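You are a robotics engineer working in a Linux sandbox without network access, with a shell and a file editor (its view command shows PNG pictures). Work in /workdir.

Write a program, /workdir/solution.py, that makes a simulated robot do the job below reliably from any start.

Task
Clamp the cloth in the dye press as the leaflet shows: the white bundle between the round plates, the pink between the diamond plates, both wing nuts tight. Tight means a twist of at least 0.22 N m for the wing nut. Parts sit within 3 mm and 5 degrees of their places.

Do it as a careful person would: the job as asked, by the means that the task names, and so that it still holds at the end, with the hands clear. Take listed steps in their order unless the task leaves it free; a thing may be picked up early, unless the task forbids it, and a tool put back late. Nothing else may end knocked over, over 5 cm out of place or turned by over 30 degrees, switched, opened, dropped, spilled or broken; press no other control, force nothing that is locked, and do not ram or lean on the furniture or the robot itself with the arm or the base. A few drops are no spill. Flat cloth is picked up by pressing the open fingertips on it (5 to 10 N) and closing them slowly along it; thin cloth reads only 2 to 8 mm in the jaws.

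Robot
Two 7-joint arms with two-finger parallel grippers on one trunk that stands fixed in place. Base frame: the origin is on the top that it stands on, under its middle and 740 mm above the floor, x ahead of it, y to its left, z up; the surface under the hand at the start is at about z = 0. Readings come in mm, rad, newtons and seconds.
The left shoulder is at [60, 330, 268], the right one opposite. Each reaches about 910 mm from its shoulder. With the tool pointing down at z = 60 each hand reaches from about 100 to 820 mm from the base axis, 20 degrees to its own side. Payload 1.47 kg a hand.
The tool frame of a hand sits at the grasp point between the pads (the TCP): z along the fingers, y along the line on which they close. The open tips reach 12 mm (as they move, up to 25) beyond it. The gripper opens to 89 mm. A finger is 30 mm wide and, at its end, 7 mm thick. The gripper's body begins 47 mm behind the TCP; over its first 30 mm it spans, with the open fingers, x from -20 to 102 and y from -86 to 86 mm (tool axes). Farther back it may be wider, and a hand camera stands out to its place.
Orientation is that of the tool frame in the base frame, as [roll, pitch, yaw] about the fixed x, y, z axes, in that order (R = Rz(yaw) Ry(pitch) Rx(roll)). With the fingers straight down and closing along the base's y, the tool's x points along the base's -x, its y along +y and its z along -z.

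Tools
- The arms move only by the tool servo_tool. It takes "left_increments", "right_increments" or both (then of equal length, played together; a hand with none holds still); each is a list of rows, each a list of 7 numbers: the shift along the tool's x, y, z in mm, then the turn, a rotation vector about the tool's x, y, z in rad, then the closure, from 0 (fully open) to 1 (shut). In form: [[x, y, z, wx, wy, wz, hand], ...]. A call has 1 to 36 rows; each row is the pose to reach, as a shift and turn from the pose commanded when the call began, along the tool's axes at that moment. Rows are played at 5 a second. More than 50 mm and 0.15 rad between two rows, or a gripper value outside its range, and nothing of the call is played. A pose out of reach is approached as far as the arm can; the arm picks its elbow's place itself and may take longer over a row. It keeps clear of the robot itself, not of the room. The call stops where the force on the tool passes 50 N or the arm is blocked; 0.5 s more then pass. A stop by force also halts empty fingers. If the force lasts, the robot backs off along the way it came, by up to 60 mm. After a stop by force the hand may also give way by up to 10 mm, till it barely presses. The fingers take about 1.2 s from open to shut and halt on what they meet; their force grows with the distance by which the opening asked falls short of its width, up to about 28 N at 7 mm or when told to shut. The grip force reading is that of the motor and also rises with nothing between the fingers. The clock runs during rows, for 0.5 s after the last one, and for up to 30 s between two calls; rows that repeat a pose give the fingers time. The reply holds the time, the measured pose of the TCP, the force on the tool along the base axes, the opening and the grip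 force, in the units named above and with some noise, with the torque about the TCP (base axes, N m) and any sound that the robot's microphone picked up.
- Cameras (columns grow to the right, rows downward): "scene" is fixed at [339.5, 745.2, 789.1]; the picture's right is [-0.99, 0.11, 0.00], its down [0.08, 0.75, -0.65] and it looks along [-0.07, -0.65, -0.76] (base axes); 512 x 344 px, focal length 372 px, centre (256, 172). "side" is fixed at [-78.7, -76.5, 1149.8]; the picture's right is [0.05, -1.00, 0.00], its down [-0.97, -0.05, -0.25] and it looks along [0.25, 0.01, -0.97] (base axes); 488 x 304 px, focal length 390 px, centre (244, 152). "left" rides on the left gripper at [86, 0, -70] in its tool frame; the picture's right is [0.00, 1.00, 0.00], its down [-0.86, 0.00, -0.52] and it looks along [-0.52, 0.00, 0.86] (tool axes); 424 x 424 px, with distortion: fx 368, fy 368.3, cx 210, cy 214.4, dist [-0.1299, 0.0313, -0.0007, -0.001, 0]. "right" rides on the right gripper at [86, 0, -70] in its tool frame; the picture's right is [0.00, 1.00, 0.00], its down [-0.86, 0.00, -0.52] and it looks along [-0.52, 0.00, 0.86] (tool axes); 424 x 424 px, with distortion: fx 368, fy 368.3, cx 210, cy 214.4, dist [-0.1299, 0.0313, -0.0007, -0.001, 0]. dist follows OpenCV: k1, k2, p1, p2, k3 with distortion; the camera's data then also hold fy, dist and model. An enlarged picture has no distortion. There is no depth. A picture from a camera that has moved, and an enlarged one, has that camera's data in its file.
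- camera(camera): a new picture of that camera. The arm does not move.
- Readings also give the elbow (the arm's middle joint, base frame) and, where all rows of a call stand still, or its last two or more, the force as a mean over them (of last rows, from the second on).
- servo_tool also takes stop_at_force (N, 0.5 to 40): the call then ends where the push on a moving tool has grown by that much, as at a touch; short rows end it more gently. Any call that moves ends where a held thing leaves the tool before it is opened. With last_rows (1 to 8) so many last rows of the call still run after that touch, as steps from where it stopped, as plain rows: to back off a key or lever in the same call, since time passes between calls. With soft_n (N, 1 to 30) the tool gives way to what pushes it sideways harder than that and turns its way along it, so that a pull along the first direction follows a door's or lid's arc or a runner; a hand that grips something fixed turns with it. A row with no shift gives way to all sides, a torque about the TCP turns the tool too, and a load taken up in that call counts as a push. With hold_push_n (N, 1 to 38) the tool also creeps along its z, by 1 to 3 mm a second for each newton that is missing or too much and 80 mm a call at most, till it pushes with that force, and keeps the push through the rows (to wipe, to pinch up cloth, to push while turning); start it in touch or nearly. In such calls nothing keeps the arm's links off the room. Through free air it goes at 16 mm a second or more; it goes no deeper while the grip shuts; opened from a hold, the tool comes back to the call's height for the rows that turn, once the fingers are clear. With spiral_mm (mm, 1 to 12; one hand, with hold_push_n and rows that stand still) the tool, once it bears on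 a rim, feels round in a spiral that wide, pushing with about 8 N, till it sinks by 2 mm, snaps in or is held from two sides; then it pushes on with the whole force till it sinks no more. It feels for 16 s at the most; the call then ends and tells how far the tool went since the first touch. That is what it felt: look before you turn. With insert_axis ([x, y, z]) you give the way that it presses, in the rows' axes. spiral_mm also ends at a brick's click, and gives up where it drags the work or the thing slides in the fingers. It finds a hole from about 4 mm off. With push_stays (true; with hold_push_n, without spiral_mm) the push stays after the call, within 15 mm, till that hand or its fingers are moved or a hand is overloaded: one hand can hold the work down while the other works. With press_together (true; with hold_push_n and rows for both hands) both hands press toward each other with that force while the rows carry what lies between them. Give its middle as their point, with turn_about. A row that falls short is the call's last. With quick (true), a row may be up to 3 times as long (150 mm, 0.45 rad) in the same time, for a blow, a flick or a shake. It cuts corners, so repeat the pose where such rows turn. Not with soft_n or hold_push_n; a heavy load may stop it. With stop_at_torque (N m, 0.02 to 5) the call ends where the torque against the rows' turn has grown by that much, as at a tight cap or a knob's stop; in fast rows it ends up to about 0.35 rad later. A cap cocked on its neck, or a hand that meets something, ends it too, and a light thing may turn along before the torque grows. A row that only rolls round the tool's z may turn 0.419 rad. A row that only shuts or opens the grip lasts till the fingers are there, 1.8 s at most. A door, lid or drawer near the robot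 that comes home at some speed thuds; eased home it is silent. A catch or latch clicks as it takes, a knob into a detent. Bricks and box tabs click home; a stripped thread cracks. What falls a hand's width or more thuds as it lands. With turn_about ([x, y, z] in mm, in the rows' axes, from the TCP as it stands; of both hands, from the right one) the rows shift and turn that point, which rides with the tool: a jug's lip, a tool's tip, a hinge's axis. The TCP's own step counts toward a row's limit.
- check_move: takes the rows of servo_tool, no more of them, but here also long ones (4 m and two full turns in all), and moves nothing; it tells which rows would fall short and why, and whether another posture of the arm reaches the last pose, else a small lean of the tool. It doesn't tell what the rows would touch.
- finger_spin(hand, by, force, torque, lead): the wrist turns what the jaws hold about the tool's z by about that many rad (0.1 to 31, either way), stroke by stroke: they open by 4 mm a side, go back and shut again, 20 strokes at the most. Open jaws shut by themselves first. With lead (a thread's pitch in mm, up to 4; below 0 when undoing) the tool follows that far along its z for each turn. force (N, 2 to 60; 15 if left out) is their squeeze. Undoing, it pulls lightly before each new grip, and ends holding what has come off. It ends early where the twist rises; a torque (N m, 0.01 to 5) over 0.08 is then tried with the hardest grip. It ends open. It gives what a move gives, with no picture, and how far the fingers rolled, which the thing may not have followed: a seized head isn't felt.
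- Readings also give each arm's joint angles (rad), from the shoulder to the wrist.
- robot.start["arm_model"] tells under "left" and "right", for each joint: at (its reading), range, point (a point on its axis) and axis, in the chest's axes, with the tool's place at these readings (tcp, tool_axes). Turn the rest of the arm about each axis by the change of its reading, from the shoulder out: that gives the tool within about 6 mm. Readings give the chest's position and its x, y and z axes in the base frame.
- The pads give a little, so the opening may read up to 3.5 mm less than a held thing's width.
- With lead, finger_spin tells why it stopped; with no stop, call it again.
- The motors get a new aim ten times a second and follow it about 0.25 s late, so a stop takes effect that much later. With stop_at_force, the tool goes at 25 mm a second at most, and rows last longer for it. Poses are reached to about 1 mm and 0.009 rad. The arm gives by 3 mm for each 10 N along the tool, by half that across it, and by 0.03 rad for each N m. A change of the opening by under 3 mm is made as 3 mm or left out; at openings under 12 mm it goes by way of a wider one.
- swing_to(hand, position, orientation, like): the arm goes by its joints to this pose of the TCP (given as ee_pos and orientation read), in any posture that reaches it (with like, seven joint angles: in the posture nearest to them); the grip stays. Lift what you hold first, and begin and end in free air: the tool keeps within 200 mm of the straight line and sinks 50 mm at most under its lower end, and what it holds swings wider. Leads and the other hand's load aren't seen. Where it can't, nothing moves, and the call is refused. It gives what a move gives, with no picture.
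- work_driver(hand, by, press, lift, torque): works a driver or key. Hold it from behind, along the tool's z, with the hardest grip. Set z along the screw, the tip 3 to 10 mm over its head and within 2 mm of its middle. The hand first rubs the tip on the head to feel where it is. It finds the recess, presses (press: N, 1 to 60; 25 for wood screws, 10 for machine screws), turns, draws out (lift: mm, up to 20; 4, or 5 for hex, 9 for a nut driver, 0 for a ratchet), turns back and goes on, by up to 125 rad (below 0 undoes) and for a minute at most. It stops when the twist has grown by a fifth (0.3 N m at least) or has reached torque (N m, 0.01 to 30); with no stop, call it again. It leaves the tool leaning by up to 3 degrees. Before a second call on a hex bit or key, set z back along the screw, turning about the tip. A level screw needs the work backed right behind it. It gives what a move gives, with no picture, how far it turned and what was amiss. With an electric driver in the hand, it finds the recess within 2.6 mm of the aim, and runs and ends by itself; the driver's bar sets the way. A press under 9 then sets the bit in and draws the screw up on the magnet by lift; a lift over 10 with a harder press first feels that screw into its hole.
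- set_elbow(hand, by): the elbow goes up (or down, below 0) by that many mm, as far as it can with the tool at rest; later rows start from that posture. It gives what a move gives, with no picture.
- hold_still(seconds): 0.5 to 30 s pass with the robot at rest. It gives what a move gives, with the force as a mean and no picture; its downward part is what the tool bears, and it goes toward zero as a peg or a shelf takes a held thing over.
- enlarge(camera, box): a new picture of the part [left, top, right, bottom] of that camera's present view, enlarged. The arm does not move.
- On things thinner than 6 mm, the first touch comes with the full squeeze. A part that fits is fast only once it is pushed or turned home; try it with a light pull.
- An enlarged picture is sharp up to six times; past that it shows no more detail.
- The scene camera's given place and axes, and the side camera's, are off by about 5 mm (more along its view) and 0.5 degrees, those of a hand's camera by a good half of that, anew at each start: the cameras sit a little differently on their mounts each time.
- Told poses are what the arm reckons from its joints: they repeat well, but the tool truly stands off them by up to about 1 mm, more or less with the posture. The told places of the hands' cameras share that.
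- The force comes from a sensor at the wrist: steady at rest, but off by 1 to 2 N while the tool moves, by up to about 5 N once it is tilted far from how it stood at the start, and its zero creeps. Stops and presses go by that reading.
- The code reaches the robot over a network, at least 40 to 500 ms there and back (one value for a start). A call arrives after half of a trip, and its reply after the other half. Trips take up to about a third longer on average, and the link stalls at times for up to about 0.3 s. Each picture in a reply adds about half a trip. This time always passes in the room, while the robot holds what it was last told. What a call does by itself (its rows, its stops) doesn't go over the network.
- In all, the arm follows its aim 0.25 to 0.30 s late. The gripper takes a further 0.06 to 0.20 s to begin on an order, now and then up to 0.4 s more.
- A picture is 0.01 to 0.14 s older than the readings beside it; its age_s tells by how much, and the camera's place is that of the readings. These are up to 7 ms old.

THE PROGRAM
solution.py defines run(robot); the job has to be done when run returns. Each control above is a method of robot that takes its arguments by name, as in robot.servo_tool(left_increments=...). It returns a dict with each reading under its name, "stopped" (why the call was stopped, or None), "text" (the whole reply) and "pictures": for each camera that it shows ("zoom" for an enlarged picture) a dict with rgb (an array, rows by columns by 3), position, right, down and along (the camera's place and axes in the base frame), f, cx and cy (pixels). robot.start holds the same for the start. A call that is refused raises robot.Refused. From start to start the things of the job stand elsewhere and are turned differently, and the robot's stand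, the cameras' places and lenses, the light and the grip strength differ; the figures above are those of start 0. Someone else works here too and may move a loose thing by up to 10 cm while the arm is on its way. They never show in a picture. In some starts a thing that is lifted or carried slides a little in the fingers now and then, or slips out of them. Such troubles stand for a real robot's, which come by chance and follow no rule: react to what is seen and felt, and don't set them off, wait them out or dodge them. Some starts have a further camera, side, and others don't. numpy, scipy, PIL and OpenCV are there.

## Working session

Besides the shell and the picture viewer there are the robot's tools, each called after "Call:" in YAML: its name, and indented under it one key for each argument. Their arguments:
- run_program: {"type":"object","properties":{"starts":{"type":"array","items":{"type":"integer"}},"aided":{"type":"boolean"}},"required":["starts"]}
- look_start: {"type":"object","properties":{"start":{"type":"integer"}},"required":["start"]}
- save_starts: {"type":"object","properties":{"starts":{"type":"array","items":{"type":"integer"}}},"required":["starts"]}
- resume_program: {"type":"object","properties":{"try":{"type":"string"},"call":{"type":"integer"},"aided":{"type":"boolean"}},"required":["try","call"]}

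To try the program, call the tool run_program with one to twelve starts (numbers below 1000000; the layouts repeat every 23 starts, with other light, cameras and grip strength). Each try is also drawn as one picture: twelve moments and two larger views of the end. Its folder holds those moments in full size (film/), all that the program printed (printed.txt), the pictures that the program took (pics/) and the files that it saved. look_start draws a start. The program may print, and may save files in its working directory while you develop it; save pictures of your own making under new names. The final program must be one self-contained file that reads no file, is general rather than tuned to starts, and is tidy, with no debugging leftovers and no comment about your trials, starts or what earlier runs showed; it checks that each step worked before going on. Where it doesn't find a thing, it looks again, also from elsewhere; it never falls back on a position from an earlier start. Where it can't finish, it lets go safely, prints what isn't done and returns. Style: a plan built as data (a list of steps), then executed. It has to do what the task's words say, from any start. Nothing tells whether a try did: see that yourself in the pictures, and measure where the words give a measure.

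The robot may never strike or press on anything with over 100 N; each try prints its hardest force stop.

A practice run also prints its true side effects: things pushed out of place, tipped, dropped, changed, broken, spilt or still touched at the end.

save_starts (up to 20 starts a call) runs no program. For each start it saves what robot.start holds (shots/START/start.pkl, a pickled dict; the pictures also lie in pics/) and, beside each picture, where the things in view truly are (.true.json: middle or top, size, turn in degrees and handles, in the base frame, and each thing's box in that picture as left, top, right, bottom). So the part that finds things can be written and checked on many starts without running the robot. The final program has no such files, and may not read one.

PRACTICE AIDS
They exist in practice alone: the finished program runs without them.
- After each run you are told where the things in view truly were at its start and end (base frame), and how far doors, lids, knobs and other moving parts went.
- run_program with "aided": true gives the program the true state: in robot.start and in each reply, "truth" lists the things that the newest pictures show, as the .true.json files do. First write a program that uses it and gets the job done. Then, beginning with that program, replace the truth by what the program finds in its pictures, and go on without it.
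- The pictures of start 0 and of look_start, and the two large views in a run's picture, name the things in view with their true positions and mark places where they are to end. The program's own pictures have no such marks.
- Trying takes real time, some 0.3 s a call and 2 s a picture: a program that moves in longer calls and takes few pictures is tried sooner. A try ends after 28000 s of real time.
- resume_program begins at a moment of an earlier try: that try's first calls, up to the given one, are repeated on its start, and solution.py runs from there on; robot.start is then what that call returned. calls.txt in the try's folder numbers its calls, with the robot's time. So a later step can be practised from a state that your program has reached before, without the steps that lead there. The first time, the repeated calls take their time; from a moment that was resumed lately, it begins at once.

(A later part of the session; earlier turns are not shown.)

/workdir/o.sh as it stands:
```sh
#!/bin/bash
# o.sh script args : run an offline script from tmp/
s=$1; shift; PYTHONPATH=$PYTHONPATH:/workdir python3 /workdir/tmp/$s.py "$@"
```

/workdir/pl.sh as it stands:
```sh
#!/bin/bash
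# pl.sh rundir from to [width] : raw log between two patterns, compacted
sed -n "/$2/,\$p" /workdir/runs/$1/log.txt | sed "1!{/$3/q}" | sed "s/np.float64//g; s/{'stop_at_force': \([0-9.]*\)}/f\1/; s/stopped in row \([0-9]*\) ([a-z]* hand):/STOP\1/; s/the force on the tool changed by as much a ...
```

```bash
cd /workdir; ./pl.sh 021_start9 "PICK left wing nut .301" "TROUBLE" 200;  ./pl.sh 021_start3 "PICK right wing nut .340. 121" "TROUBLE" 200; ./pl.sh 021_start3 "PICK right round plate .295" "TROUBLE" 200
```

```text
PICK left wing nut [301. -39. 8.] Grip(yaw=(1.5758316613108503), tilt=0.95, ahead=0.0, by=0, rise=0.0)
check left [300.84 47.98 168. 1.58 0.95] ok
 play l 790.8 18 [300.84 47.98 168. 1.58 0.95] err [-0.4 0.4 0.4] F [-0.7 1.7 1.4] M [ 0. -0.06 0.09] gap 51.6 q7 -1.227 
VIEW 69 left 792.1
seen wing nut [304.8 -39.2 8. ] -179.7 False 0.97
 play l 794.2 4 [304.56 5.27 50.35 1.58 0.95] err [0.2 0.2 0.1] F [-0.6 1.9 1.5] M [ 0. -0.05 0.08] gap 51.6 q7 -1.499 
VIEW 70 left 795.4
recognise wing nut [304.45 -48.8 8. ] [-0.37 0.36 0. ] -179.9 0.75 0.93
 play l 796.8 1 [304.38 -4.13 43.37 1.57 0.95] err [0.5 0.2 0. ] F [-0.6 1.7 1.3] M [ 0. -0.06 0.1 ] gap 51.6 q7 -1.503 
 play l 798.8 6 [304.42 -25.28 28.25 1.57 0.95] err [-0.2 0.7 0.1] F [-0.6 1.7 1.4] M [ 0.01 -0.06 0.09] gap 51.6 q7 -1.511 f5.0 
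 play l 800.3 1 [304.42 -25.28 28.25 1.57 0.95] err [-1.4 -1.6 7.3] F [-3.8 6.7 19.7] M [-0.32 -0.18 -0.02] gap 12.5 q7 -1.51 
gripped 11.3 37.9 27.9 [-2.4 4.7 13.9]
TROUBLE the fingers missed the wing nut
PICK right wing nut [340. 121. 8.] Grip(yaw=(-1.5670345216935802), tilt=0.95, ahead=0.0, by=0, rise=0.0)
check right [340.81 34.19 168. 4.72 0.95] ok
 play r 727.4 20 [340.81 34.19 168. 4.72 0.95] err [ 0.4 -0.5 0.6] F [0.4 1.6 0.6] M [-0.25 -0.01 0.06] gap 51.6 q7 -0.997 
VIEW 77 right 728.5
seen wing nut [337.5 122.2 8. ] 0.2 False 0.98
 play r 731.3 4 [337.69 77.78 50.35 4.72 0.95] err [-0.2 -0.2 1. ] F [0.4 1.6 0.9] M [-0.29 -0.01 0.07] gap 51.6 q7 -1.175 
VIEW 78 right 732.4
recognise wing nut [337.94 131.25 8. ] [ 0.47 -0.96 0. ] 0.3 0.6 0.92
 play r 733.5 1 [338.15 86.57 43.37 4.72 0.95] err [-0.5 0. 0.1] F [0.2 1.9 0.5] M [-0.27 -0.04 0.06] gap 51.6 q7 -1.182 
 play r 735.3 6 [338.05 107.72 28.25 4.72 0.95] err [-0.7 -0.3 0.4] F [0.5 1.5 0.6] M [-0.25 -0.01 0.09] gap 51.6 q7 -1.19 f5.0 
 play r 736.9 1 [338.05 107.72 28.25 4.72 0.95] err [-0.2 -0.9 3.1] F [ 0.6 -0.5 3.9] M [-0.02 -0.06 0.03] gap 11.6 q7 -1.189 
gripped 11.3 37.9 28.1 [0.8 0.1 4.5]
TROUBLE the fingers missed the wing nut
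PICK right round plate [295. 215. 4.] Grip(yaw=(-1.5698696776775067), tilt=0.0, ahead=-4.0, by=1, rise=0.0)
check right [295.46 219.25 168. 4.71 -0. ] ok
 play r 86.2 15 [295.46 219.25 168. 4.71 -0. ] err [-0.3 0.5 0.2] F [0.5 0.1 0. ] M [-0.01 0.07 -0.02] gap 64.7 q7 -0.513 
calib 6 [-0.69 -2.8 2.96 -0.97 2.26 0.88 21.05 1.08 -0.05] 0.18385852399214286
VIEW 12 right 87.3
seen round plate [295. 215. 4.5] 90.0 True 0.97
seen round plate [221.4 221.2 4.5] 91.4 True 0.7
seen clamp bar [419.7 208.1 6. ] 80.4 True 0.88
seen wing nut [347.7 99.9 8. ] -21.5 False 0.93
seen wing nut [337.2 -17.7 10. ] 26.7 True 0.92
 play r 89.9 4 [295.03 218.96 62.03 4.71 -0. ] err [0.5 0.2 0.2] F [ 0.5 0.4 -0.2] M [-0.05 0.07 -0.01] gap 64.7 q7 -0.555 
calib 7 [-0.89 -3.14 2.89 -1.29 2.49 0.83 21.03 1.02 0. ] 0.19009422423798839
VIEW 13 right 91.0
recognise round plate [295.09 215.03 0. ] [0.06 0.07 0. ] 90.0 0.88 0.97
 play r 92.1 1 [295.09 219.03 50.03 4.71 -0. ] err [ 0.3 -0.2 0.2] F [0.3 0.1 0.2] M [-0.01 0.04 -0.01] gap 64.7 q7 -0.559 
 play r 93.9 6 [295.09 219.03 24.03 4.71 -0. ] err [0.4 0.3 0.7] F [0.3 0.2 0.1] M [-0.04 0.03 -0.01] gap 64.7 q7 -0.564 f5.0 
 play r 95.8 1 [295.09 219.03 24.03 4.71 -0. ] err [0.3 0.1 1.4] F [ 0.7 -0.5 2.9] M [ 0.14 0.09 -0.02] gap 24.1 q7 -0.562 
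gripped 24.1 51.7 28.0 [ 0.4 -0.4 4.2]
TROUBLE the fingers missed the round plate
```

```bash
cd /workdir; ./pl.sh 021_start3 "PICK left wing nut .339. 120" "XXXX" 170 | head -60;  ./pl.sh 021_start3 "PICK left washer .123. 249" "TROUBLE" 200 | tail -6
```

```text
PICK left wing nut [339. 120. 10.] Grip(yaw=(1.0471459716725189), tilt=0.0, ahead=0.0, by=1, rise=0.0)
check left [339.23 119.93 168. 1.05 -0. ] ok
 play l 990.6 15 [339.23 119.93 168. 1.05 -0. ] err [-0.3 -1. -0.7] F [ 0.2 0.2 -0.9] M [-0.02 0.02 0.01] gap 28.4 q7 1.44 
VIEW 105 left 991.7
seen wing nut [325.2 125.8 8. ] -109.8 False 0.72
recognise wing nut [341.57 121.07 0. ] [2.33 1.14 0. ] -159.3 0.2 -0.05
check left [321.9 126.99 168. 2.8 -0. ] ok
check left [360. 63.5 168. 1.57 0. ] ok
PICK left wing nut [325. 126. 8.] Grip(yaw=(-3.4874830340526786), tilt=0.0, ahead=(0.0), by=0, rise=0.0)
check left [321.9 126.99 168. 2.8 -0. ] ok
 play l 996.3 15 [321.9 126.99 168. 2.8 -0. ] err [ 0. -0.7 -0.3] F [ 0.4 0.2 -0.7] M [-0.03 0.03 0.01] gap 51.6 q7 2.716 
VIEW 106 left 997.4
seen wing nut [324. 126.6 8. ] -112.4 False 0.71
 play l 999.0 3 [320.75 127.89 63.78 2.75 -0. ] err [-0.3 0.1 -0.5] F [ 0.3 0.3 -0.4] M [-0.05 0.03 0. ] gap 51.6 q7 2.519 
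VIEW 107 left 1000.1
recognise wing nut [332.77 123.56 8. ] [-0.46 0.81 0. ] -110.2 0.26 0.59
check left [250.67 136.63 250. -0.14 0. ] ok
 play l 1006.8 27 [250.67 136.63 250. -0.14 0. ] err [ 0.1 -1.3 -0.4] F [ 0.2 0.1 -0.8] M [-0.01 0.02 0.01] gap 51.6 q7 0.106 
VIEW 108 left 1007.8
check left [313.91 53.25 250. 1.43 0. ] ok
 play l 1012.1 15 [313.91 53.25 250. 1.43 0. ] err [ 0.4 -0.9 -1.6] F [ 0.2 0.5 -0.4] M [-0.07 0.02 0.01] gap 51.6 q7 1.475 
VIEW 109 left 1013.1
check left [397.3 116.48 250. 3.01 0. ] ok
 play l 1017.5 15 [397.3 116.48 250. 3.01 0. ] err [-0.2 0.6 1.5] F [ 0.3 0.1 -0.7] M [-0.02 0.02 0.01] gap 51.6 q7 2.744 
VIEW 110 left 1018.6
check left [334.06 199.87 250. 4.58 0. ] (row 6: joint 6, 7 at its end (1 is at the shoulder); short by 6.0 mm and 0.105 rad
check left [330.41 173.32 290. 4.58 0. ] (row 5: joint 6, 7 at its end (1 is at the shoulder); short by 3.0 mm and 0.052 
check left [268.96 166.82 250. 4.58 0. ] (row 6: joint 6, 7 at its end (1 is at the shoulder); short by 10.0 mm and 0.122 ra
check left [382.61 112.44 250. 4.58 0. ] (row 5: joint 6, 7 at its end (1 is at the shoulder); short by 2.0 mm and 0.105 
check left [325.89 140.43 330. 4.58 0. ] (row 5: joint 6, 7 at its end (1 is at the shoulder); short by 9.0 mm and 0.122 
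check left [389.85 165.15 290. 4.58 0. ] (row 5: joint 6, 7 at its end (1 is at the shoulder); short by 3.0 mm and 0.087 
check left [437.37 143.68 250. 4.58 0. ] (row 5: joint 6, 7 at its end (1 is at the shoulder); short by 3.0 mm and 0.105 
check left [340.34 154.52 250. 4.18 0. ] (row 6: joint 6, 7 at its end (1 is at the shoulder); short by 5.0 mm and 0.105 rad; another po
check left [327.25 150.33 370. 4.58 0. ] (row 4: joint 6, 7 at its end (1 is at the shoulder); short by 4.0 mm and 0.0
check left [272.98 196.15 330. 4.58 0. ] (row 5: joint 6, 7 at its end (1 is at the shoulder); short by 6.0 mm and 0.052 
TROUBLE no place to look from
STEP put on the second wing nut 1 1018.6 67 17:15:15
 play l 1021.2 1 [397.3 116.48 250. 3.01 -0. ] err [-0.2 0.6 1.3] F [ 0.3 0.1 -0.8] M [-0.02 0.03 0.01] gap 51.6 q7 2.742 
check left [206.21 2.25 200. 3.01 0. ] (row 6: the arm would meet the robot's body; short by 15.0 mm and 0.0 rad; another posture of the arm reaches the la
check left [207.49 5.94 200. 2.61 0. ] ok
 play l 1023.6 6 [207.49 5.94 200. 2.61 0. ] err [ 0.2 -0.5 -0.1] F [ 0.3 0.2 -0.6] M [-0.02 0.03 0.02] gap 51.6 q7 2.782 
VIEW 111 left 1024.7
INPLACE put on the first wing nut [ 0.48 -0.2 0. ] 22.0 1.75
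INPLACE put on the second wing nut [0. 0. 0.] 0.0 0.0
stud [-0.2 -0.55 0. ] 0.86
PRESS left 215.88 0.39 82.14 135.91
INPLACE put on the second wing nut [0. 0. 0.] 0.0 0.0
check left [323.79 127.22 250. -0.14 0. ] ok
 play l 1031.0 24 [323.79 127.22 250. -0.14 0. ] err [0.2 0.5 0.6] F [ 0.1 0.2 -0.6] M [-0.03 0. 0.01] gap 51.6 q7 0.162 
VIEW 112 left 1032.1
check left [386.98 43.79 250. 1.43 0. ] ok
 play l 1036.3 15 [386.98 43.79 250. 1.43 0. ] err [0. 0. 0.9] F [ 0.1 0.3 -0.4] M [-0.05 0.01 0.01] gap 51.6 q7 1.508 
VIEW 113 left 1037.4
check left [470.41 106.98 250. 3. 0. ] ok
 play l 1041.6 15 [470.41 106.98 250. 3. 0. ] err [-0.5 0.8 1.9] F [ 0.2 0.4 -0.6] M [-0.06 0.01 0.01] gap 51.6 q7 2.84 
VIEW 114 left 1042.7
check left [407.22 190.41 250. 4.58 0. ] (row 4: joint 6, 7 at its end (1 is at the shoulder); short by 2.0 mm and 0.0
check left [403.55 163.86 290. 4.58 0. ] (row 4: joint 6, 7 at its end (1 is at the shoulder); short by 6.0 mm and 0.1
check left [342.09 157.4 250. 4.58 0. ] (row 4: joint 6, 7 at its end (1 is at the shoulder); short by 4.0 mm and 0.0
check left [455.72 102.95 250. 4.58 0. ] (row 3: joint 6, 7 at its end (1 is at the shoulder); short by 1.0 mm and 
check left [195.02 249.59 168. 0. 0.8 ] ok
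 play l 549.8 28 [205.3 262.51 209.56 1.02 0.62] err [0.7 0.4 0. ] F [0.2 0.6 0.2] M [-0.08 0. -0.02] gap 36.5 q7 -1.241 
 play l 552.3 9 [195.02 249.59 168. 0. 0.8 ] err [-0.2 0.4 -0.3] F [ 0.3 -0.7 0.4] M [ 0.05 0.02 -0.07] gap 36.5 q7 -1.745 
 play l 554.1 6 [149.11 249.59 48.18 0. 0.8 ] err [ 0.2 -0.1 -0.4] F [ 0.1 -0.5 0.3] M [ 0.04 0.01 -0.04] gap 36.5 q7 -1.826 
 play l 555.3 6 [130.46 249.59 30.06 0. 0.8 ] err [13. 0.3 12.2] F [ 0.4 -0.2 0.3] M [ 0.01 0.04 -0.01] gap 36.5 q7 -1.829 f5.0 left hand out of reach, approached as far as the arm can: row 3 (row 3: 
TROUBLE the fingers met something above the washer
```

```bash
cd /workdir; grep -n "STEP\|TROUBLE" runs/021_start8/log.txt | head; ./pl.sh 021_start8 "STEP second round" "TROUBLE" 250 | head -30; ./pl.sh 021_start10 "STEP find" "TROUBLE" 250 | tail -12
```

```text
1:STEP look over the table 0 0.0 0 16:49:10
86:STEP find the press and room to work round it 0 77.7 15 16:51:05
94:STEP first round plate 0 97.0 16 16:51:24
141:STEP white bundle 0 151.2 18 16:52:35
217:STEP second round plate 0 243.7 20 16:54:51
219:TROUBLE the round plate is out of reach
220:STEP second round plate 1 243.7 21 16:54:53
244:STEP white bundle 0 275.0 23 16:55:38
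253:STEP second round plate 0 279.6 23 16:55:44
255:TROUBLE the round plate is out of reach
STEP second round plate 0 243.7 20 16:54:51
check left [171.65 410.71 168. 1.52 0.8 ] (row 17: the arm would meet the robot's body; short by 45.0 mm and 0.0 rad; another posture of the arm 
TROUBLE the round plate is out of reach
TOW 0 [[ 80. -126. 118.]
 [ 215. -141. 118.]] []
check left [ 109.89 -152.5 168. 2.62 0. ] (row 4: the arm would meet the other arm; short by 9.0 mm and 0.052 rad; no clear posture reaches
check left [ 109.89 -152.5 168. 3.14 0. ] (row 4: the arm would meet the other arm; short by 7.0 mm and 0.0 rad; no clear posture reaches the last pose fro
check left [ 109.89 -152.5 168. -0. 0. ] (row 9: the arm would meet the other arm; short by 7.0 mm and 0.209 rad; no clea
check left [ 109.89 -152.5 168. 3.67 0. ] (row 6: the arm would meet the other arm; short by 3.0 mm and 0.017 rad; no clear posture reaches the last po
check left [ 109.89 -152.5 168. -0.52 0. ] (row 8: the arm would meet the other arm; short by 4.0 mm and 0.122 rad; 
check left [ 109.89 -152.5 168. 4.19 0. ] (row 9: the arm would meet the other arm; short by 9.0 mm and 0.087 rad; no clear posture reaches the last p
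check left [ 109.89 -152.5 168. 2.09 0. ] (row 5: the arm would meet the other arm; short by 11.0 mm and 0.105 rad; no clear postu
check left [ 109.89 -152.5 168. 0.52 0. ] (row 14: the arm would meet the other arm; short by 3.0 mm and 0.07 rad
check left [ 109.89 -152.5 168. -1.05 0. ] (row 9: the arm would meet the other arm; short by 7.0 mm and 0.262 
TROUBLE neither hand can slide the press
```

```bash
cd /workdir; ./pl.sh 021_start3 "PICK right wing nut .311" "PICK left wing nut .339. 120" 300 | grep "play l\|PICK\|SETD\|grip" | sed 's/err.*gap/gap/' | tail -28; ./o.sh m2 b.png 4 021,3,105 021,3,106 021,3,107 021,3,109; ls shots/8/pics shots/10/pics; cat tmp/m2.py; cat off.py | head -60
```

```text
PICK right wing nut [311. -95. 8.] Grip(yaw=(4.19453177326319), tilt=0.0, ahead=(0.0), by=2, rise=0.0)
gripped 19.1 20.0 27.8 [ 1.3 -0.5 0.1]
SETDOWN [ 340. -120. 26.6 3.14 0. ]
PICK left wing nut [ 340. -119. 8.] Grip(yaw=(1.5753536606280811), tilt=0.95, ahead=0.0, by=0, rise=0.0)
 play l 924.7 20 [339.62 -32.45 168. 1.58 0.95] gap 51.3 q7 -0.864 
 play l 927.7 4 [339.56 -75.07 50.49 1.58 0.95] gap 51.3 q7 -1.051 
 play l 934.2 21 [ 266.52 -109.38 250. -0.14 0. ] gap 51.3 q7 -1.658 
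 play l 940.2 15 [ 279.85 -115.25 290. 1.43 0. ] gap 51.3 q7 -0.377 
 play l 946.0 15 [394.76 -66.44 290. 3.01 0. ] gap 51.3 q7 0.991 
 play l 951.3 15 [349.91 -46.14 250. 4.58 0. ] gap 51.3 q7 2.367 
 play l 961.1 27 [339.2 -32.19 168. 1.57 0.95] gap 51.3 q7 0.696 
 play l 963.7 6 [339.26 -84.25 43.51 1.57 0.95] gap 51.3 q7 0.49 
 play l 965.5 6 [ 339.28 -105.4 28.39 1.57 0.95] gap 51.3 q7 0.497 f5.0 
 play l 967.0 1 [ 339.28 -105.4 28.39 1.57 0.95] gap 38.3 q7 0.497 
gripped 38.3 38.6 27.8 [0.4 1. 0.3]
 play l 969.3 3 [339.25 -74.49 50.49 1.57 0.95] gap 38.3 q7 0.494 
 play l 971.0 5 [339.2 -32.19 168. 1.57 0.95] gap 38.3 q7 0.654 
SETDOWN [354.98 111.35 28.62 2.62 -0.42]
 play l 976.9 21 [386.76 93. 168. 2.62 -0.42] gap 38.3 q7 2.688 
 play l 979.1 4 [354.98 111.35 63.32 2.62 -0.42] gap 38.3 q7 2.608 
 play l 981.1 7 [354.98 111.35 32.62 2.62 -0.42] gap 38.3 q7 2.595 f3.0 
 play l 982.5 9 [354.98 111.35 22.62 2.62 -0.42] gap 38.3 q7 2.595 f2.5 STOP4 ; the c 
 play l 983.9 1 [354.6 111.1 31.3 2.62 -0.42] gap 50.5 q7 2.602 
 play l 986.5 6 [386.15 92.84 168. 2.62 -0.42] gap 50.5 q7 2.684 
PICK left wing nut [339. 120. 10.] Grip(yaw=(1.0471459716725189), tilt=0.0, ahead=0.0, by=1, rise=0.0)
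shots/10/pics:
000_left.json
000_left.png
000_left.true.json
000_right.json
000_right.png
000_right.true.json
000_scene.json
000_scene.png
000_scene.true.json
000_side.json
000_side.png
000_side.true.json

shots/8/pics:
000_left.json
000_left.png
000_left.true.json
000_right.json
000_right.png
000_right.true.json
000_scene.json
000_scene.png
000_scene.true.json
000_side.json
000_side.png
000_side.true.json
from off import *
import sys
ims=[]
for a in sys.argv[3:]:
    r,s,n=map(int,a.split(','))
    im=cv2.resize(raw((r,s),n)['pic']['rgb'][...,::-1],(424,424)); cv2.putText(im,a,(5,15),0,0.5,(0,255,255)); ims.append(im)
c=int(sys.argv[2])
while len(ims)%c: ims.append(0*ims[0])
cv2.imwrite('/workdir/my/'+sys.argv[1],np.vstack([np.hstack(ims[i:i+c]) for i in range(0,len(ims),c)]))
import sys,os,pickle,cv2,numpy as np,glob
os.makedirs('/workdir/tmp',exist_ok=True); os.chdir('/workdir/tmp'); sys.path.insert(0,'/workdir')
import solution as S
from solution import *
S.log=lambda *a:print(*a)
def rundir(run): return glob.glob('/workdir/runs/%03d_start%s'%(run if isinstance(run,tuple) else (run,'*')))[0]
def raw(run,n): 
    d=pickle.load(open('%s/v%03d.pkl'%(rundir(run),n),'rb'))
    d['pic']['rgb']=cv2.imdecode(np.frombuffer(d['pic']['rgb'],np.uint8),1); return d
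def load(run,n,cam=None):
    d=raw(run,n)
    if cam is None:
        cam=Camera(d['told']); cam.mount=d['mount']; cam.mat_colours=d['mat']
    v=View(d['pic'],cam,d['frame'],d['gap']); v.n=n; v.d=d
    return v
COL=dict(mat=(120,60,0),grey=(255,255,255),orange=(0,140,255),brown=(20,50,110),green=(0,200,0),pink=(200,100,255),brass=(0,230,230),black=(90,90,90))
def masks(v):
    im=np.zeros(v.size+(3,),np.uint8)
    for k,c in COL.items(): im[v.colours[k]>0]=c
    return np.hstack([v.d['pic']['rgb'][...,::-1],im])
class Fake:
    class Refused(Exception): pass
    def __init__(s,start): s.start=pickle.load(open('/workdir/shots/%d/start.pkl'%start,'rb'))
    def check_move(s,**k): return dict(text='ok')
def state(run,clock=None):
    fs=sorted(glob.glob(rundir(run)+'/state_*.z'),key=lambda f:float(f.split('_')[-1][:-2]))
    f=fs[-1] if clock is None else rundir(run)+'/state_%s.z'%clock
    return S.restore(Fake(run[1]%23),open(f,'rb').read())
def show(relief,pts=(),box=(-100,500,-450,450),name='r.png',k=6):
    im=cv2.applyColorMap((np.sqrt(relief.heights)*14).clip(0,255).astype(np.uint8),cv2.COLORMAP_VIRIDIS)
    im=cv2.resize(im,None,fx=k,fy=k,interpolation=cv2.INTER_NEAREST)
    for p in pts: cv2.circle(im,tuple(np.round((relief.chart.pixels(np.array(p))+.5)*k).astype(int).tolist()),1,(0,0,255),-1)
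    a=(relief.chart.pixels(np.array([box[0],box[2]]))*k).astype(int); b=(relief.chart.pixels(np.array([box[1],box[3]]))*k).astype(int)
    im=im[a[1]:b[1],a[0]:b[0]].transpose(1,0,2)[::-1,::-1]
    if name: cv2.imwrite('/workdir/my/'+name,im)
    return im
```

```bash
cd /workdir; python3 mont.py my/c.png 2 700 shots/8/pics/000_side.png shots/10/pics/000_side.png
```

```text
(no output)
```

View /workdir/my/b.png

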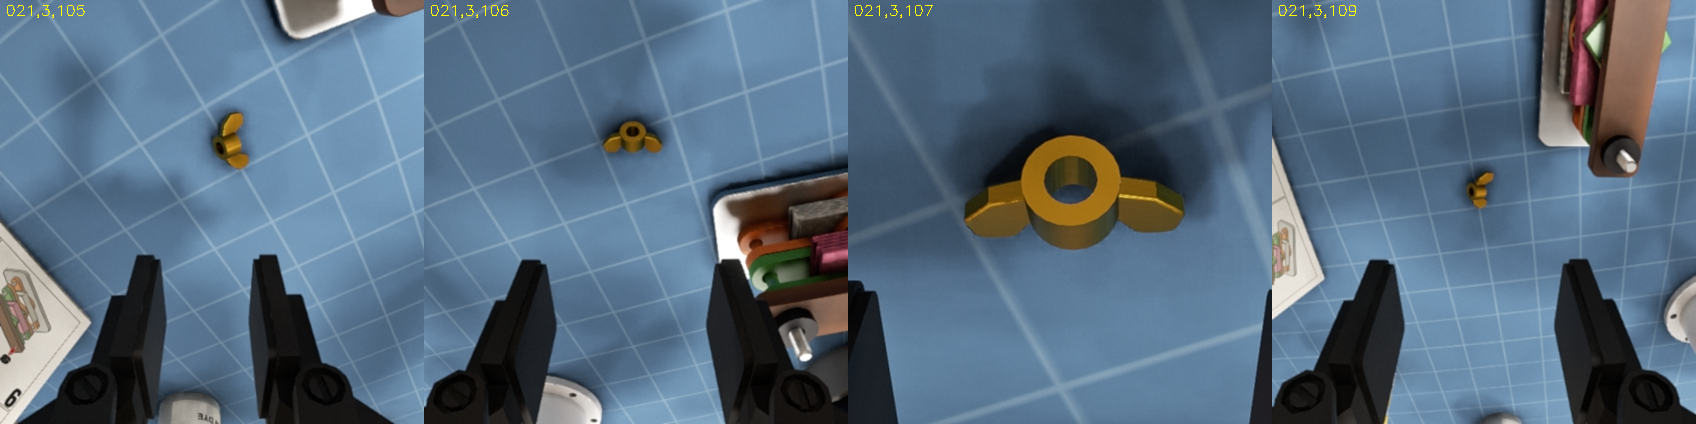

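View /workdir/my/c.png

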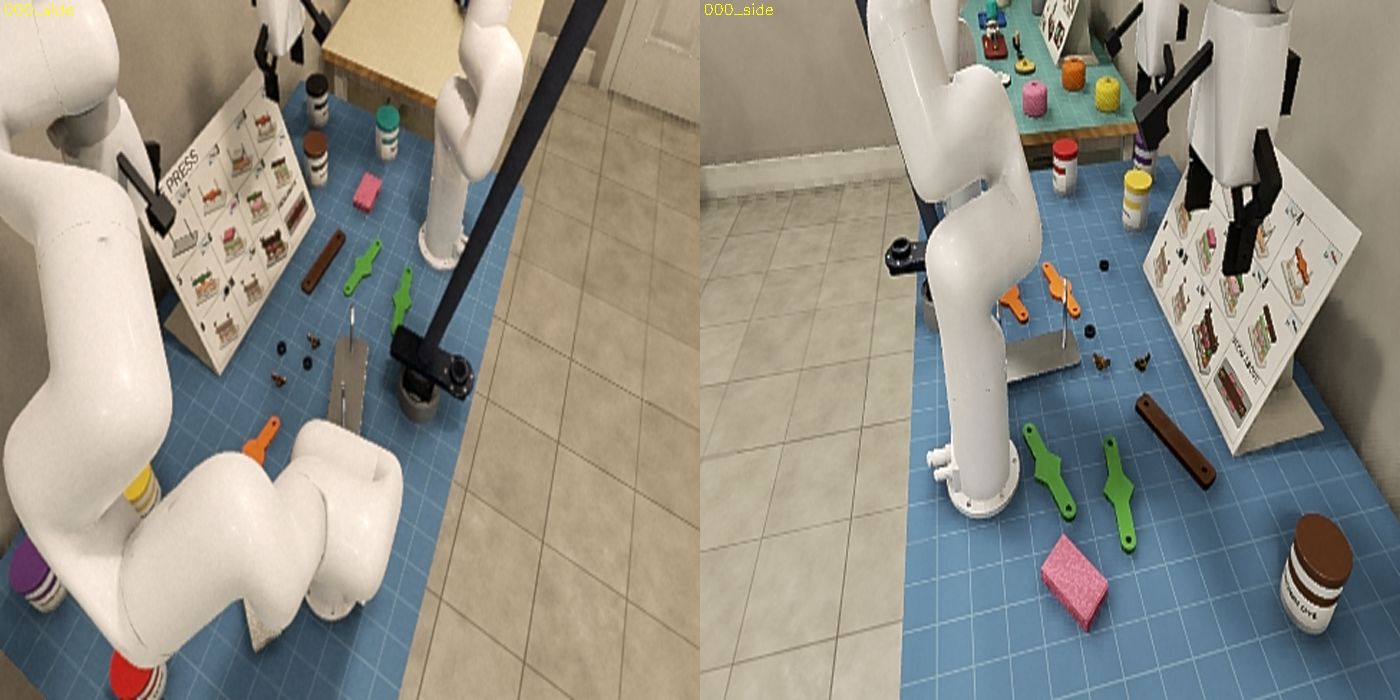

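```bash
cd /workdir; sed -n '/^def fit(/,/^def match_curves/p' src/b_vision.py; sed -n 225,245p src/a_head.py
```

```text
def fit(views, kind, start, freedom=ON_A_PLANE, search=6.0, axes=np.eye(3)):
    """Fit a part's pose to pictures; freedom is how far it may shift along and turn about the axes.

    Gives the pose and the share of the visible outline that lies on edges.
    """
    freedom = np.array(freedom, float)
    x, support = np.zeros(6), 0.0

    def pose_at(y):
        return nudged(start, y * freedom, axes)

    def offsets(y, matches):
        pose = pose_at(y)
        return np.concatenate([((view.project(apply(pose, points)) - found) * normals).sum(1)
                               for view, (points, normals, found, _) in zip(views, matches)])

    widest = search * max(view.pixels_per_mm(start[:3, 3]) for view in views)
    for share in (1.0, 0.7, 0.4, 0.2, 0.0, 0.0):
        reach = int(np.clip(widest * share, 3, 60))
        matches = [find_edges(view, kind, pose_at(x), reach) for view in views]
        strength = np.concatenate([match[3] for match in matches])
        if (strength > 0.08).sum() < 12:
            return pose_at(x), 0.0
        for _ in range(3):
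            errors = offsets(x, matches)
            slopes = np.column_stack([(offsets(x + 1e-3 * step, matches) - errors) / 1e-3 for step in np.eye(6)])
            weights = strength * (strength > 0.08) / (1 + (errors / (0.3 * reach)) ** 2)
            weights *= 150 / weights.sum()
            x -= np.linalg.solve(slopes.T * weights @ slopes + np.eye(6), slopes.T * weights @ errors + x)
        support = np.mean((abs(offsets(x, matches)) < 1.8) & (strength > 0.08))
    return pose_at(x), float(support)


def likeness(view, kind, pose):
    """How well a part's colour fills its outline and stops there (up to 1), and the share of mat round it."""
    inside = view.silhouette(kind.shape, pose)
    width = np.clip(3 * view.pixels_per_mm(pose[:3, 3]), 3, 12)
    ring = (cv2.dilate(inside, disc(width + 1)) > cv2.dilate(inside, disc(1))) & (view.hidden == 0)
    core = (cv2.erode(inside, disc(1)) > 0) & (view.hidden == 0)
    if core.sum() < 8 or ring.sum() < 8:
        return 0.0, 0.0
    own = view.colours[kind.colour]
    return float(own[core].mean() - own[ring].mean()), float(view.colours["mat"][ring].mean())


class Chart:
    """A raster over the table."""

    def __init__(self, cell, low=(-140, -840), high=(760, 840)):
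        self.cell, self.low = cell, np.array(low, float)
        self.xy = np.stack(np.meshgrid(*(np.arange(a, b, cell, dtype=float) for a, b in zip(low, high))), -1)
        self.size = self.xy.shape[:2]

    def pixels(self, points):
        return (points[..., :2] - self.low) / self.cell

    def points(self, z):
        return np.dstack([self.xy, np.full(self.size, z)])

    def footprint(self, shape, pose):
        return shape.silhouette(lambda points: self.pixels(apply(pose, points)), self.size)

    def cells(self, points):
        columns, rows = np.moveaxis(np.round(self.pixels(points)).astype(int), -1, 0)
        return np.clip(rows, 0, self.size[0] - 1), np.clip(columns, 0, self.size[1] - 1)

    def read(self, raster, points):
        return raster[self.cells(points)]


def footprint_matches(view, mask, height, kernels, least):
    """Places where the mask, seen from above, best matches one of the kernels, each with that kernel's index."""
    rows, columns = np.nonzero(mask[::3, ::3])
    if len(rows) < 4:
        return []
    spread = np.clip(hit_plane(view.frame, view.rays(3 * np.c_[columns, rows]), height)[:, :2], (-140, -840), (720, 840))
    margin = 1.5 * len(kernels[0])
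    chart = Chart(3, spread.min(0) - margin, spread.max(0) + margin)
    above = sample(mask + np.float32(0.4) * view.hidden, view.project(chart.points(height)), outside=0.4)
    scores = np.array([cv2.filter2D(above, -1, kernel.astype(np.float32)) for kernel in kernels])
    best = scores.max(axis=0)
    peaks = sorted(np.argwhere((best > least) & (best == cv2.dilate(best, disc(7)))), key=lambda p: -best[tuple(p)])
    return [(np.r_[chart.xy[row, column], height], scores[:, row, column].argmax()) for row, column in peaks[:6]]


def large_part_guesses(view, kind, mask):
    radius = 3 * int(kind.length / 6 + 7)
    stencil = Chart(3, (-radius, -radius), (radius + 1, radius + 1))
    yaws, kernels = np.arange(0, PI, PI / 24), []
    for yaw in yaws:
        inside = stencil.footprint(kind.shape, turn("z", yaw))
        core, ring = cv2.erode(inside, disc(1)), cv2.dilate(inside, disc(3)) - inside
        kernels.append(core / core.sum() - ring / ring.sum())
    for place, index in footprint_matches(view, mask, kind.height, kernels, 0.52):
        yield [flat_pose(*place[:2], yaws[index])]


def small_part_guesses(view, kind, mask):
    """For each spot of about the right size, the likeliest ways in which a small part may stand or lie."""
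    yaws = np.arange(0, 2 * PI, PI / 9)
    if kind is NUT:
        families = [(np.eye(4), yaws[:9])] + [(on_its_side(kind, roll), yaws) for roll in (0.0, -0.32, 0.32)]
    else:
        families = [(np.eye(4), yaws[:1]), (on_its_side(kind), yaws[:9])]
    away = np.linalg.norm(Chart(3, (-30, -30), (31, 31)).xy, axis=2)
    core, ring = away < 11, (away > kind.length / 2 + 4) & (away < kind.length / 2 + 11)

    def centroid(pixels):
        rows, columns = np.nonzero(pixels)
        return hit_plane(view.frame, view.rays([columns.mean(), rows.mean()]), 8.0)[0] if len(rows) else place

    for place, _ in footprint_matches(view, mask, 8.0, [core / core.sum() - ring / ring.sum()], 0.3):
        spot = mask & view.hull(place + np.pad(arc(kind.length / 2 + 6), ((0, 0), (0, 1))))
        middle = centroid(spot)

        def centred(pose):
            pose = shift(*middle[:2]) @ pose
            return shift(*(middle - centroid(view.silhouette(kind.shape, pose)))) @ pose

        def overlap(pose):
            drawn = view.silhouette(kind.shape, pose)
            return np.count_nonzero(drawn & spot) / np.count_nonzero(drawn | spot)

        if spot.sum() > 20:
            yield [max((centred(turn("z", yaw) @ rest) for yaw in turns), key=overlap) for rest, turns in families]


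def detect(view, kind, ignore=0):
    """The things of one kind that lie on the mat in this view, outside the pixels to ignore."""
    mask = view.colours[kind.colour] & (1 - ignore)
    things = []
    for guesses in (small_part_guesses if kind.pivot else large_part_guesses)(view, kind, mask):
        tried = []
        for guess in guesses:
            pose, support = fit([view], kind, guess, search=3.0 if kind.pivot else 7.0)
            filled, on_mat = likeness(view, kind, pose)
            seen = view.shows(apply(pose, kind.shape.points)).mean()
            if on_mat > 0.25 and seen > (0.9 if kind.pivot else 0.7):
                tried.append(Thing(kind, pose, (filled + support) / 2 - 0.3 * (1 - seen)))
        things += sorted(tried, key=lambda thing: -thing.score)[:1]
    return [thing for thing in things if thing.score > 0.68]


class Hunt:
    """The search of several views for a part that may lie in any way, among things already known."""
    CELL = 2.5

    def __init__(self, views, kind, known):
        self.views, self.kind, self.clues = views, kind, []
        for view in views:
            own = view.colours[kind.colour] > 0
            covered, explained = view.hidden > 0, np.zeros(view.size, bool)
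            for thing in sorted(known, key=lambda thing: thing.middle[2]):
                inside = view.silhouette(thing.kind.shape, thing.pose)
                alike = own[inside > 0].sum() > 0.3 * inside.sum()
                explained[(cv2.dilate(inside, disc(3)) if alike else inside) > 0] = alike
                covered |= (inside > 0) & (thing.middle[2] > 22)
            self.clues.append((own & ~explained, own & explained, covered & ~own))

    def agreement(self, pose):
        """How well the part, at this pose, accounts for the pixels of its colour that nothing else explains."""
        matched = total = 0.0
        for view, (new, shared, covered) in zip(self.views, self.clues):
            inside = view.silhouette(self.kind.shape, pose)
            near = cv2.dilate(inside, disc(10)) > inside
            inside = inside > 0
            matched += new[inside].sum() + 0.5 * shared[inside].sum()
            total += inside.sum() - 0.3 * shared[inside].sum() - 0.8 * covered[inside].sum() + new[near].sum()
        return matched / max(total, 1.0)

    def likelihood(self, points):
        """For each point, how much it looks like a piece of the part from all sides."""
        possible, evidence = 1.0, 0.0
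        for view, (new, shared, covered) in zip(self.views, self.clues):
            pixels = view.project(points)
            allowed, seen = (cv2.dilate(np.float32(image), disc(1)) for image in (new | shared | covered, new + 0.4 * shared))
            possible *= 0.3 + 0.7 * sample(allowed, pixels, outside=1.0)
            evidence += sample(seen, pixels)
        return possible * evidence / len(self.views)

    def guesses(self, place, floor):
        """Likely poses near a place, by a random search; floor gives the height of what is known at any point."""
        chart = Chart(self.CELL, place[:2] - 190, place[:2] + 190)
        ground = floor(chart.xy) - 2
        field = np.dstack([self.likelihood(chart.points(z)) * (z >= ground) for z in np.arange(0, 150, self.CELL)])
        field = np.pad(field.transpose(1, 0, 2), 1)
        origin = np.r_[chart.low, 0] - self.CELL
        half = np.array([self.kind.length, self.kind.width, self.kind.height]) / 2
        edge = self.kind.shape.points[::len(self.kind.shape.points) // 70] - [0, 0, half[2]]
        probes = np.vstack([edge * (1 - 1 / half), edge * (1 + 6 / half)])
        weights = np.repeat([1.0, -0.6], len(edge))
        random = np.random.default_rng(0)

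        def scores(values, middles, turns):
            points = middles[:, None] + np.einsum("nij,pj->npi", turns.as_matrix(), probes)
            cells = np.clip(np.round((points - origin) / self.CELL).astype(int), 0, np.array(field.shape) - 1)
            return values[tuple(np.moveaxis(cells, 2, 0))] @ weights

        coarse, fine = (ndimage.gaussian_filter(field, sigma) for sigma in (1.2, 0.5))
        labels, count = ndimage.label(coarse > 0.55 * coarse.max())
        sizes = ndimage.sum(coarse ** 2, labels, np.arange(1, count + 1))
        for label in np.repeat(np.argsort(-sizes)[:3] + 1, 3):
            middles = origin + self.CELL * random.choice(np.argwhere(labels == label), 3000)
            angles = random.uniform(-PI, PI, (3000, 3))
            angles[:, :2] *= random.uniform(0, 1, (3000, 2)) ** 3
            turns = Rotation.from_euler("xyz", angles)
            for spread in np.geomspace(7.0, 0.5, 14):
                best = np.repeat(np.argsort(-scores(coarse if spread > 2 else fine, middles, turns))[:40], 20)
                steps = spread * random.normal(size=(800, 6)) * random.uniform(size=(800, 1))
                middles = middles[best] + steps[:, :3]
                turns = turns[best] * Rotation.from_rotvec(steps[:, 3:] / half[[1, 0, 0]])
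            best = int(np.argmax(scores(fine, middles, turns)))
            pose = shift(*middles[best])
            pose[:3, :3] = turns[best].as_matrix()
            yield pose @ turn("x", PI * (pose[2, 2] < 0 and self.kind is not NUT)) @ shift(z=-half[2])

    def find(self, place, floor):
        """The part, or None. It is taken to lie plainly on the mat unless another pose fits clearly better."""
        def refined(poses, freedom):
            poses = poses + [fit(self.views, self.kind, pose, freedom, 3.0)[0] for pose in poses]
            return [Thing(self.kind, pose, self.agreement(pose)) for pose in poses]

        things = refined([thing.pose for view in self.views for thing in detect(view, self.kind)], ON_A_PLANE)
        if all(thing.score < 0.8 for thing in things):
            things += refined(list(self.guesses(place, floor)), (3, 3, 3, 0.1, 0.1, 0.1))
        best = max(things, key=lambda thing: thing.score + 0.08 * thing.on_mat, default=None)
        for t in sorted(things, key=lambda t: -t.score)[:3] + [best] * bool(best): log('  hunt', t.kind.name, np.round(t.middle, 1), np.round(Rotation.from_matrix(t.pose[:3, :3]).as_euler('xyz', degrees=True)), round(t.score, 2), bool(t.on_mat))  #D
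        for view in self.views * bool(best): draw(view, 'hunt', best.points)  #D
        return best if best and best.score > 0.45 else None


def match_curves(view, curves, search):
    @property
    def points(self):
        return apply(self.pose, self.kind.shape.points)

    @property
    def upright(self):
        return self.pose[2, 2] > 0.998

    @property
    def on_mat(self):
        """Whether it lies on the mat in one of the usual ways."""
        return self.points[:, 2].min() < 2 and (self.upright or self.kind.pivot and abs(self.pose[2, 2]) < 0.01)

    def settled(self):
        """How it is likely to lie once it is let go on the mat."""
        pose = turn("z", heading(self.pose))
        if self.kind.pivot and abs(self.pose[2, 2]) < 0.05:
            pose = turn("z", np.arctan2(self.pose[0, 2], -self.pose[1, 2])) @ on_its_side(self.kind)
        return Thing(self.kind, shift(*(self.middle - Thing(self.kind, pose).middle)[:2]) @ pose)
```

```bash
cd /workdir; ./pl.sh 021_start19 "VIEW 45 " "VIEW 51 " 175 | grep -v "^seen\|^check\|^calib"; cat tmp/b5.py; ./o.sh b5 21 19
```

```text
VIEW 45 left 471.0
stud [-0.1 0.2 0. ] 0.84
stud [-0.05 0.15 0. ] 0.79
PRESS left 233.65 -191.82 92.03 135.95
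INPLACE second diamond plate [-0.72 -0.34 0. ] 0.4 1.79
STEP clamp bar 0 471.0 30 17:00:29
 play l 477.7 23 [200. 680. 330. 3.14 0. ] err [ 1.9 0.3 -0.3] F [ 0.5 -0.9 -0.4] M [ 0.13 0.07 -0.01] gap 65.5 q7 -0.618 
PICK right clamp bar [ 90. -182. 6.] Grip(yaw=(-4.402075329355339), tilt=0.25, ahead=(52.0), by=1, rise=0.0)
 play r 482.9 20 [ 68.64 -116.39 168. 1.88 0.25] err [-0.8 -0.4 0.5] F [-0.8 -0.8 -0.4] M [ 0.11 -0.1 0.05] gap 44.8 q7 1.738 
VIEW 46 right 484.0
 play r 486.4 3 [ 71.98 -126.35 66.07 1.88 0.25] err [-0.9 -0.4 0.1] F [-0.8 -0.9 -0.3] M [ 0.12 -0.1 0.05] gap 44.8 q7 2.185 
VIEW 47 right 487.6
recognise clamp bar [ 88.93 -179.82 0. ] [-0.13 0.02 0. ] 107.7 0.96 0.95
 play r 488.9 1 [ 72.72 -129.17 54.45 1.88 0.25] err [-0.6 -0.3 0.7] F [-0.5 -0.9 -0.5] M [ 0.11 -0.06 0.04] gap 44.8 q7 2.246 
 play r 491.2 6 [ 74.68 -135.3 29.26 1.88 0.25] err [-1.2 0.2 0.2] F [-0.6 -0.9 -0.3] M [ 0.12 -0.06 0.06] gap 44.8 q7 2.527 f5.0 
 play r 492.7 1 [ 74.68 -135.3 29.26 1.88 0.25] err [-1.2 0.3 0.3] F [-0.4 -0.9 -0.4] M [ 0.15 -0.06 0.04] gap 31.9 q7 2.527 
gripped 31.9 32.0 28.3 [-0.4 -0.6 0. ]
 play r 495.1 3 [ 71.81 -126.34 66.07 1.88 0.25] err [-0.7 0.5 0.6] F [-0.5 -0.9 -0.6] M [ 0.13 -0.05 0.04] gap 31.9 q7 2.498 
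 play r 496.6 4 [ 67.89 -114.09 168. 1.88 0.25] err [-0.9 -0.3 0.4] F [-0.5 -0.9 -0.8] M [ 0.13 -0.06 0.04] gap 31.9 q7 2.461 
SETDOWN [220.49 -23.38 29.26 5.76 0.25]
 play r 503.4 30 [239.77 -34.51 168. 5.76 0.25] err [-0.9 -0.1 0.8] F [-0.3 -0.6 -0.3] M [ 0.08 -0.02 0. ] gap 31.9 q7 -1.47 
 play r 504.9 4 [220.49 -23.38 66.07 5.76 0.25] err [-0.9 0.4 0.5] F [-0.2 0.1 -0.1] M [-0.03 -0.03 0.02] gap 31.9 q7 -1.646 
 play r 506.9 7 [220.49 -23.38 33.26 5.76 0.25] err [-0.9 -0. 0.6] F [-0.2 -0.3 -0.4] M [ 0.03 -0.03 0. ] gap 31.9 q7 -1.696 f3.0 
 play r 508.6 9 [220.49 -23.38 23.26 5.76 0.25] err [-1.2 0.6 6.2] F [ 0. -0.5 -0.1] M [ 0.04 -0.01 -0.01] gap 31.9 q7 -1.686 f2.5 STOP6 ; the 
 play r 509.9 1 [219.3 -22.8 29.5 5.76 0.25] err [ 0. -0.1 -0.1] F [ 0. -0.4 0.2] M [0.05 0.01 0. ] gap 44.0 q7 -1.688 
 play r 511.8 6 [238.66 -33.97 168. 5.76 0.25] err [ 0. -0.7 0.3] F [-0.5 -0.4 0.1] M [ 0.06 -0.05 -0.02] gap 44.0 q7 -1.489 
 play r 517.8 26 [ 200. -680. 330. 3.14 0. ] err [ 0.7 -0.7 -0.4] F [-0.4 -0.5 0.1] M [ 0.07 -0.05 0.01] gap 44.0 q7 -0.524 
PICK left clamp bar [178. 1. 6.] Grip(yaw=(2.615677807396464), tilt=0.0, ahead=-4.0, by=1, rise=0.0)
 play l 523.8 20 [181.67 -1.1 168. 2.62 -0. ] err [0.5 0.8 0.7] F [ 0.5 -1. -0.2] M [ 0.15 0.09 -0.02] gap 44.8 q7 0.564 
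VIEW 48 left 524.9
 play l 526.7 3 [182.05 -0.74 64.19 2.62 -0. ] err [0.2 1. 0.3] F [ 0.4 -1.1 -0.1] M [ 0.16 0.06 -0.01] gap 44.8 q7 0.641 
VIEW 49 left 527.8
recognise clamp bar [177.52 1.54 0. ] [-1.06 0.28 0. ] 150.0 0.93 0.99
 play l 529.7 1 [180.99 -0.46 52.19 2.62 -0. ] err [0.3 1.1 0.4] F [ 0.3 -1. -0.3] M [ 0.14 0.05 -0.01] gap 44.8 q7 0.665 
 play l 531.6 6 [180.99 -0.46 26.19 2.62 -0. ] err [-0.9 0.3 0. ] F [ 0.3 -1. -0.4] M [ 0.17 0.05 -0.01] gap 44.8 q7 0.74 f5.0 
 play l 533.1 1 [180.99 -0.46 26.19 2.62 -0. ] err [-0.9 0.3 0.2] F [ 0.2 -1. -0.3] M [ 0.14 0.03 -0.01] gap 31.9 q7 0.738 
gripped 31.9 32.0 28.3 [ 0.2 -1.1 -0.4]
 play l 535.6 3 [180.99 -0.46 64.19 2.62 -0. ] err [-0.6 0.5 0.8] F [ 0.3 -1. -0.7] M [0.14 0.03 0. ] gap 31.9 q7 0.642 
 play l 537.0 4 [180.99 -0.46 168. 2.62 -0. ] err [-1.1 1. 0.6] F [ 0.3 -1.1 -0.8] M [ 0.17 0.04 -0.01] gap 31.9 q7 0.571 
 play l 539.9 9 [ 269.81 -193.57 168. 1.61 -0. ] err [-0.1 0.5 0.1] F [ 0.9 -0.8 -1. ] M [0.13 0.11 0. ] gap 31.9 q7 -0.23 
VIEW 50 left 541.0
INHAND clamp bar [-2.77 -0.44 27.03] change [ 0.24 -0.42 0.63] [ 0. -0.003 -0.001] 0.9 [0.89 0.47]
stud [-0.1 -0.15 0. ] 0.79
 play l 542.5 3 [ 233.3 -194.66 168. 1.61 0. ] err [-0.8 0.7 0.4] F [ 0.1 -1.1 -0.9] M [ 0.18 0.04 -0.02] gap 31.9 q7 -0.169 
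 play l 543.6 2 [ 233.3 -194.66 149.04 1.61 0. ] err [-0.9 0.6 0.7] F [ 0.4 -1. -0.5] M [ 0.16 0.07 -0.01] gap 31.9 q7 -0.164 
 play l 545.6 1 [ 233.94 -195.2 149.04 1.6 0. ] err [-0.3 1.3 0.6] F [ 0.5 -1. -0.9] M [ 0.16 0.09 -0.01] gap 31.9 q7 -0.166 
 play l 547.6 1 [ 233.86 -195.73 149.04 1.6 0. ] err [-0.7 0.6 0.6] F [ 0.6 -1. -1.1] M [ 0.17 0.09 -0.01] gap 31.9 q7 -0.164 
 play l 549.6 1 [ 233.86 -195.38 149.04 1.6 0. ] err [-0.5 0.4 0.5] F [ 0.6 -1.1 -0.8] M [ 0.17 0.09 -0.02] gap 31.9 q7 -0.173 
 play l 552.0 9 [ 233.86 -195.38 139.04 1.6 0. ] err [-0.6 0.1 0.1] F [ 0.4 -1.1 -0.8] M [ 0.17 0.05 -0.01] gap 31.9 q7 -0.168 f4.0 
 play l 553.7 5 [ 233.86 -195.38 114.04 1.6 0. ] err [-0.8 0.8 0.4] F [ 0.6 -1.2 -0.8] M [0.2 0.09 0. ] gap 31.9 q7 -0.154 f4.0 
 play l 555.9 8 [ 233.86 -195.38 105.04 1.6 0. ] err [-0.2 -0. 3.9] F [ 0.4 -1.1 -0.2] M [ 0.12 0.07 -0.02] gap 31.9 q7 -0.152 f4.0 STOP8 ; the c 
LOWER clamp bar left -1.14 entry -36.14
 play l 557.3 1 [ 233.7 -195.4 108.9 1.6 0. ] err [0. 0.1 0.2] F [ 0.5 -1.1 -0.4] M [ 0.16 0.07 -0.02] gap 44.0 q7 -0.143 
 play l 558.8 4 [ 233.7 -195.22 168. 1.6 0. ] err [-0.9 0.8 -0.1] F [ 0.5 -1.3 -0.6] M [ 0.2 0.07 -0.01] gap 44.0 q7 -0.173 
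 play l 560.2 2 [ 233.81 -201.97 240. 1.6 0. ] err [-1.6 0.6 -0.2] F [ 0.6 -1.1 -1.1] M [ 0.2 0.07 -0.02] gap 44.0 q7 -0.188 
VIEW 51 left 561.3
from off import *
import re,sys
S.log=lambda *a:None; S.draw=lambda *a:None
num=lambda s:[float(x) for x in re.findall(r'-?\d+\.?\d*',s)]
r=tuple(map(int,sys.argv[1:3])); on=False
for l in open(rundir(r)+'/log.txt'):
    if l.startswith('VIEW'): n=int(l.split()[1])
    if l.startswith('STEP'): st=l[5:30]
    if l.startswith('LOWER pink'): on=True
    if l.startswith('PRESS') and on:
        x,y,a=num(l)[:3]; P=flat_pose(x,y,np.radians(a)); v=load(r,n)
        p,s=fit([v],PINK,P@shift(z=56),search=6); o=np.linalg.inv(P)@p
        print(n,st,l.strip(),np.round(o[:2,3],1),round(np.degrees(heading(o)),1),round(s,2))
31 pink bundle 0 293.9 23 16 PRESS right 233.96 -192.13 92.11 136.15 [-0.1  0.2] 0.4 0.84
34 second diamond plate 1 36 PRESS right 234.04 -192.56 92.05 135.94 [-0.6  0. ] 0.6 0.98
39 pink bundle 0 391.6 28 16 PRESS right 234.14 -191.56 91.85 135.48 [-1.1 -0.3] 0.5 0.97
43 second diamond plate 0 39 PRESS left 232.84 -191.7 92.06 136.12 [-2.4 -0.2] -0.0 0.47
45 second diamond plate 0 39 PRESS left 233.65 -191.82 92.03 135.95 [-1.8  0. ] 0.2 0.74
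51 clamp bar 0 471.0 30 17:0 PRESS left 233.93 -192.39 92.01 136.55 [-1.4 -3.9] -2.5 0.66
55 first washer 0 561.3 31 1 PRESS right 234.0 -192.27 92.03 136.05 [-0.9 -4.2] -2.3 0.54
59 second washer 0 606.9 33  PRESS right 233.95 -192.3 92.07 135.95 [-0.5 -4.2] -2.4 0.56
63 put on the first wing nut PRESS right 233.84 -192.27 91.99 135.64 [ 0.1 -4. ] -2.5 0.58
67 put on the second wing nu PRESS right 233.52 -192.67 92.08 135.8 [-0.2 -4.4] -2.8 0.38
68 run the first wing nut do PRESS right 233.45 -192.68 92.12 135.75 [-0.1 -4.5] -3.1 0.4
69 run the second wing nut d PRESS right 233.2 -192.39 91.86 135.52 [-1.4 -4.1] -2.7 0.72
70 tighten the first wing nu PRESS right 233.73 -192.44 91.7 135.65 [-1.1 -3.8] -2.7 0.54
71 tighten the second wing n PRESS right 233.99 -192.02 90.16 136.2 [-0.1 -4.8] -3.4 0.56
```

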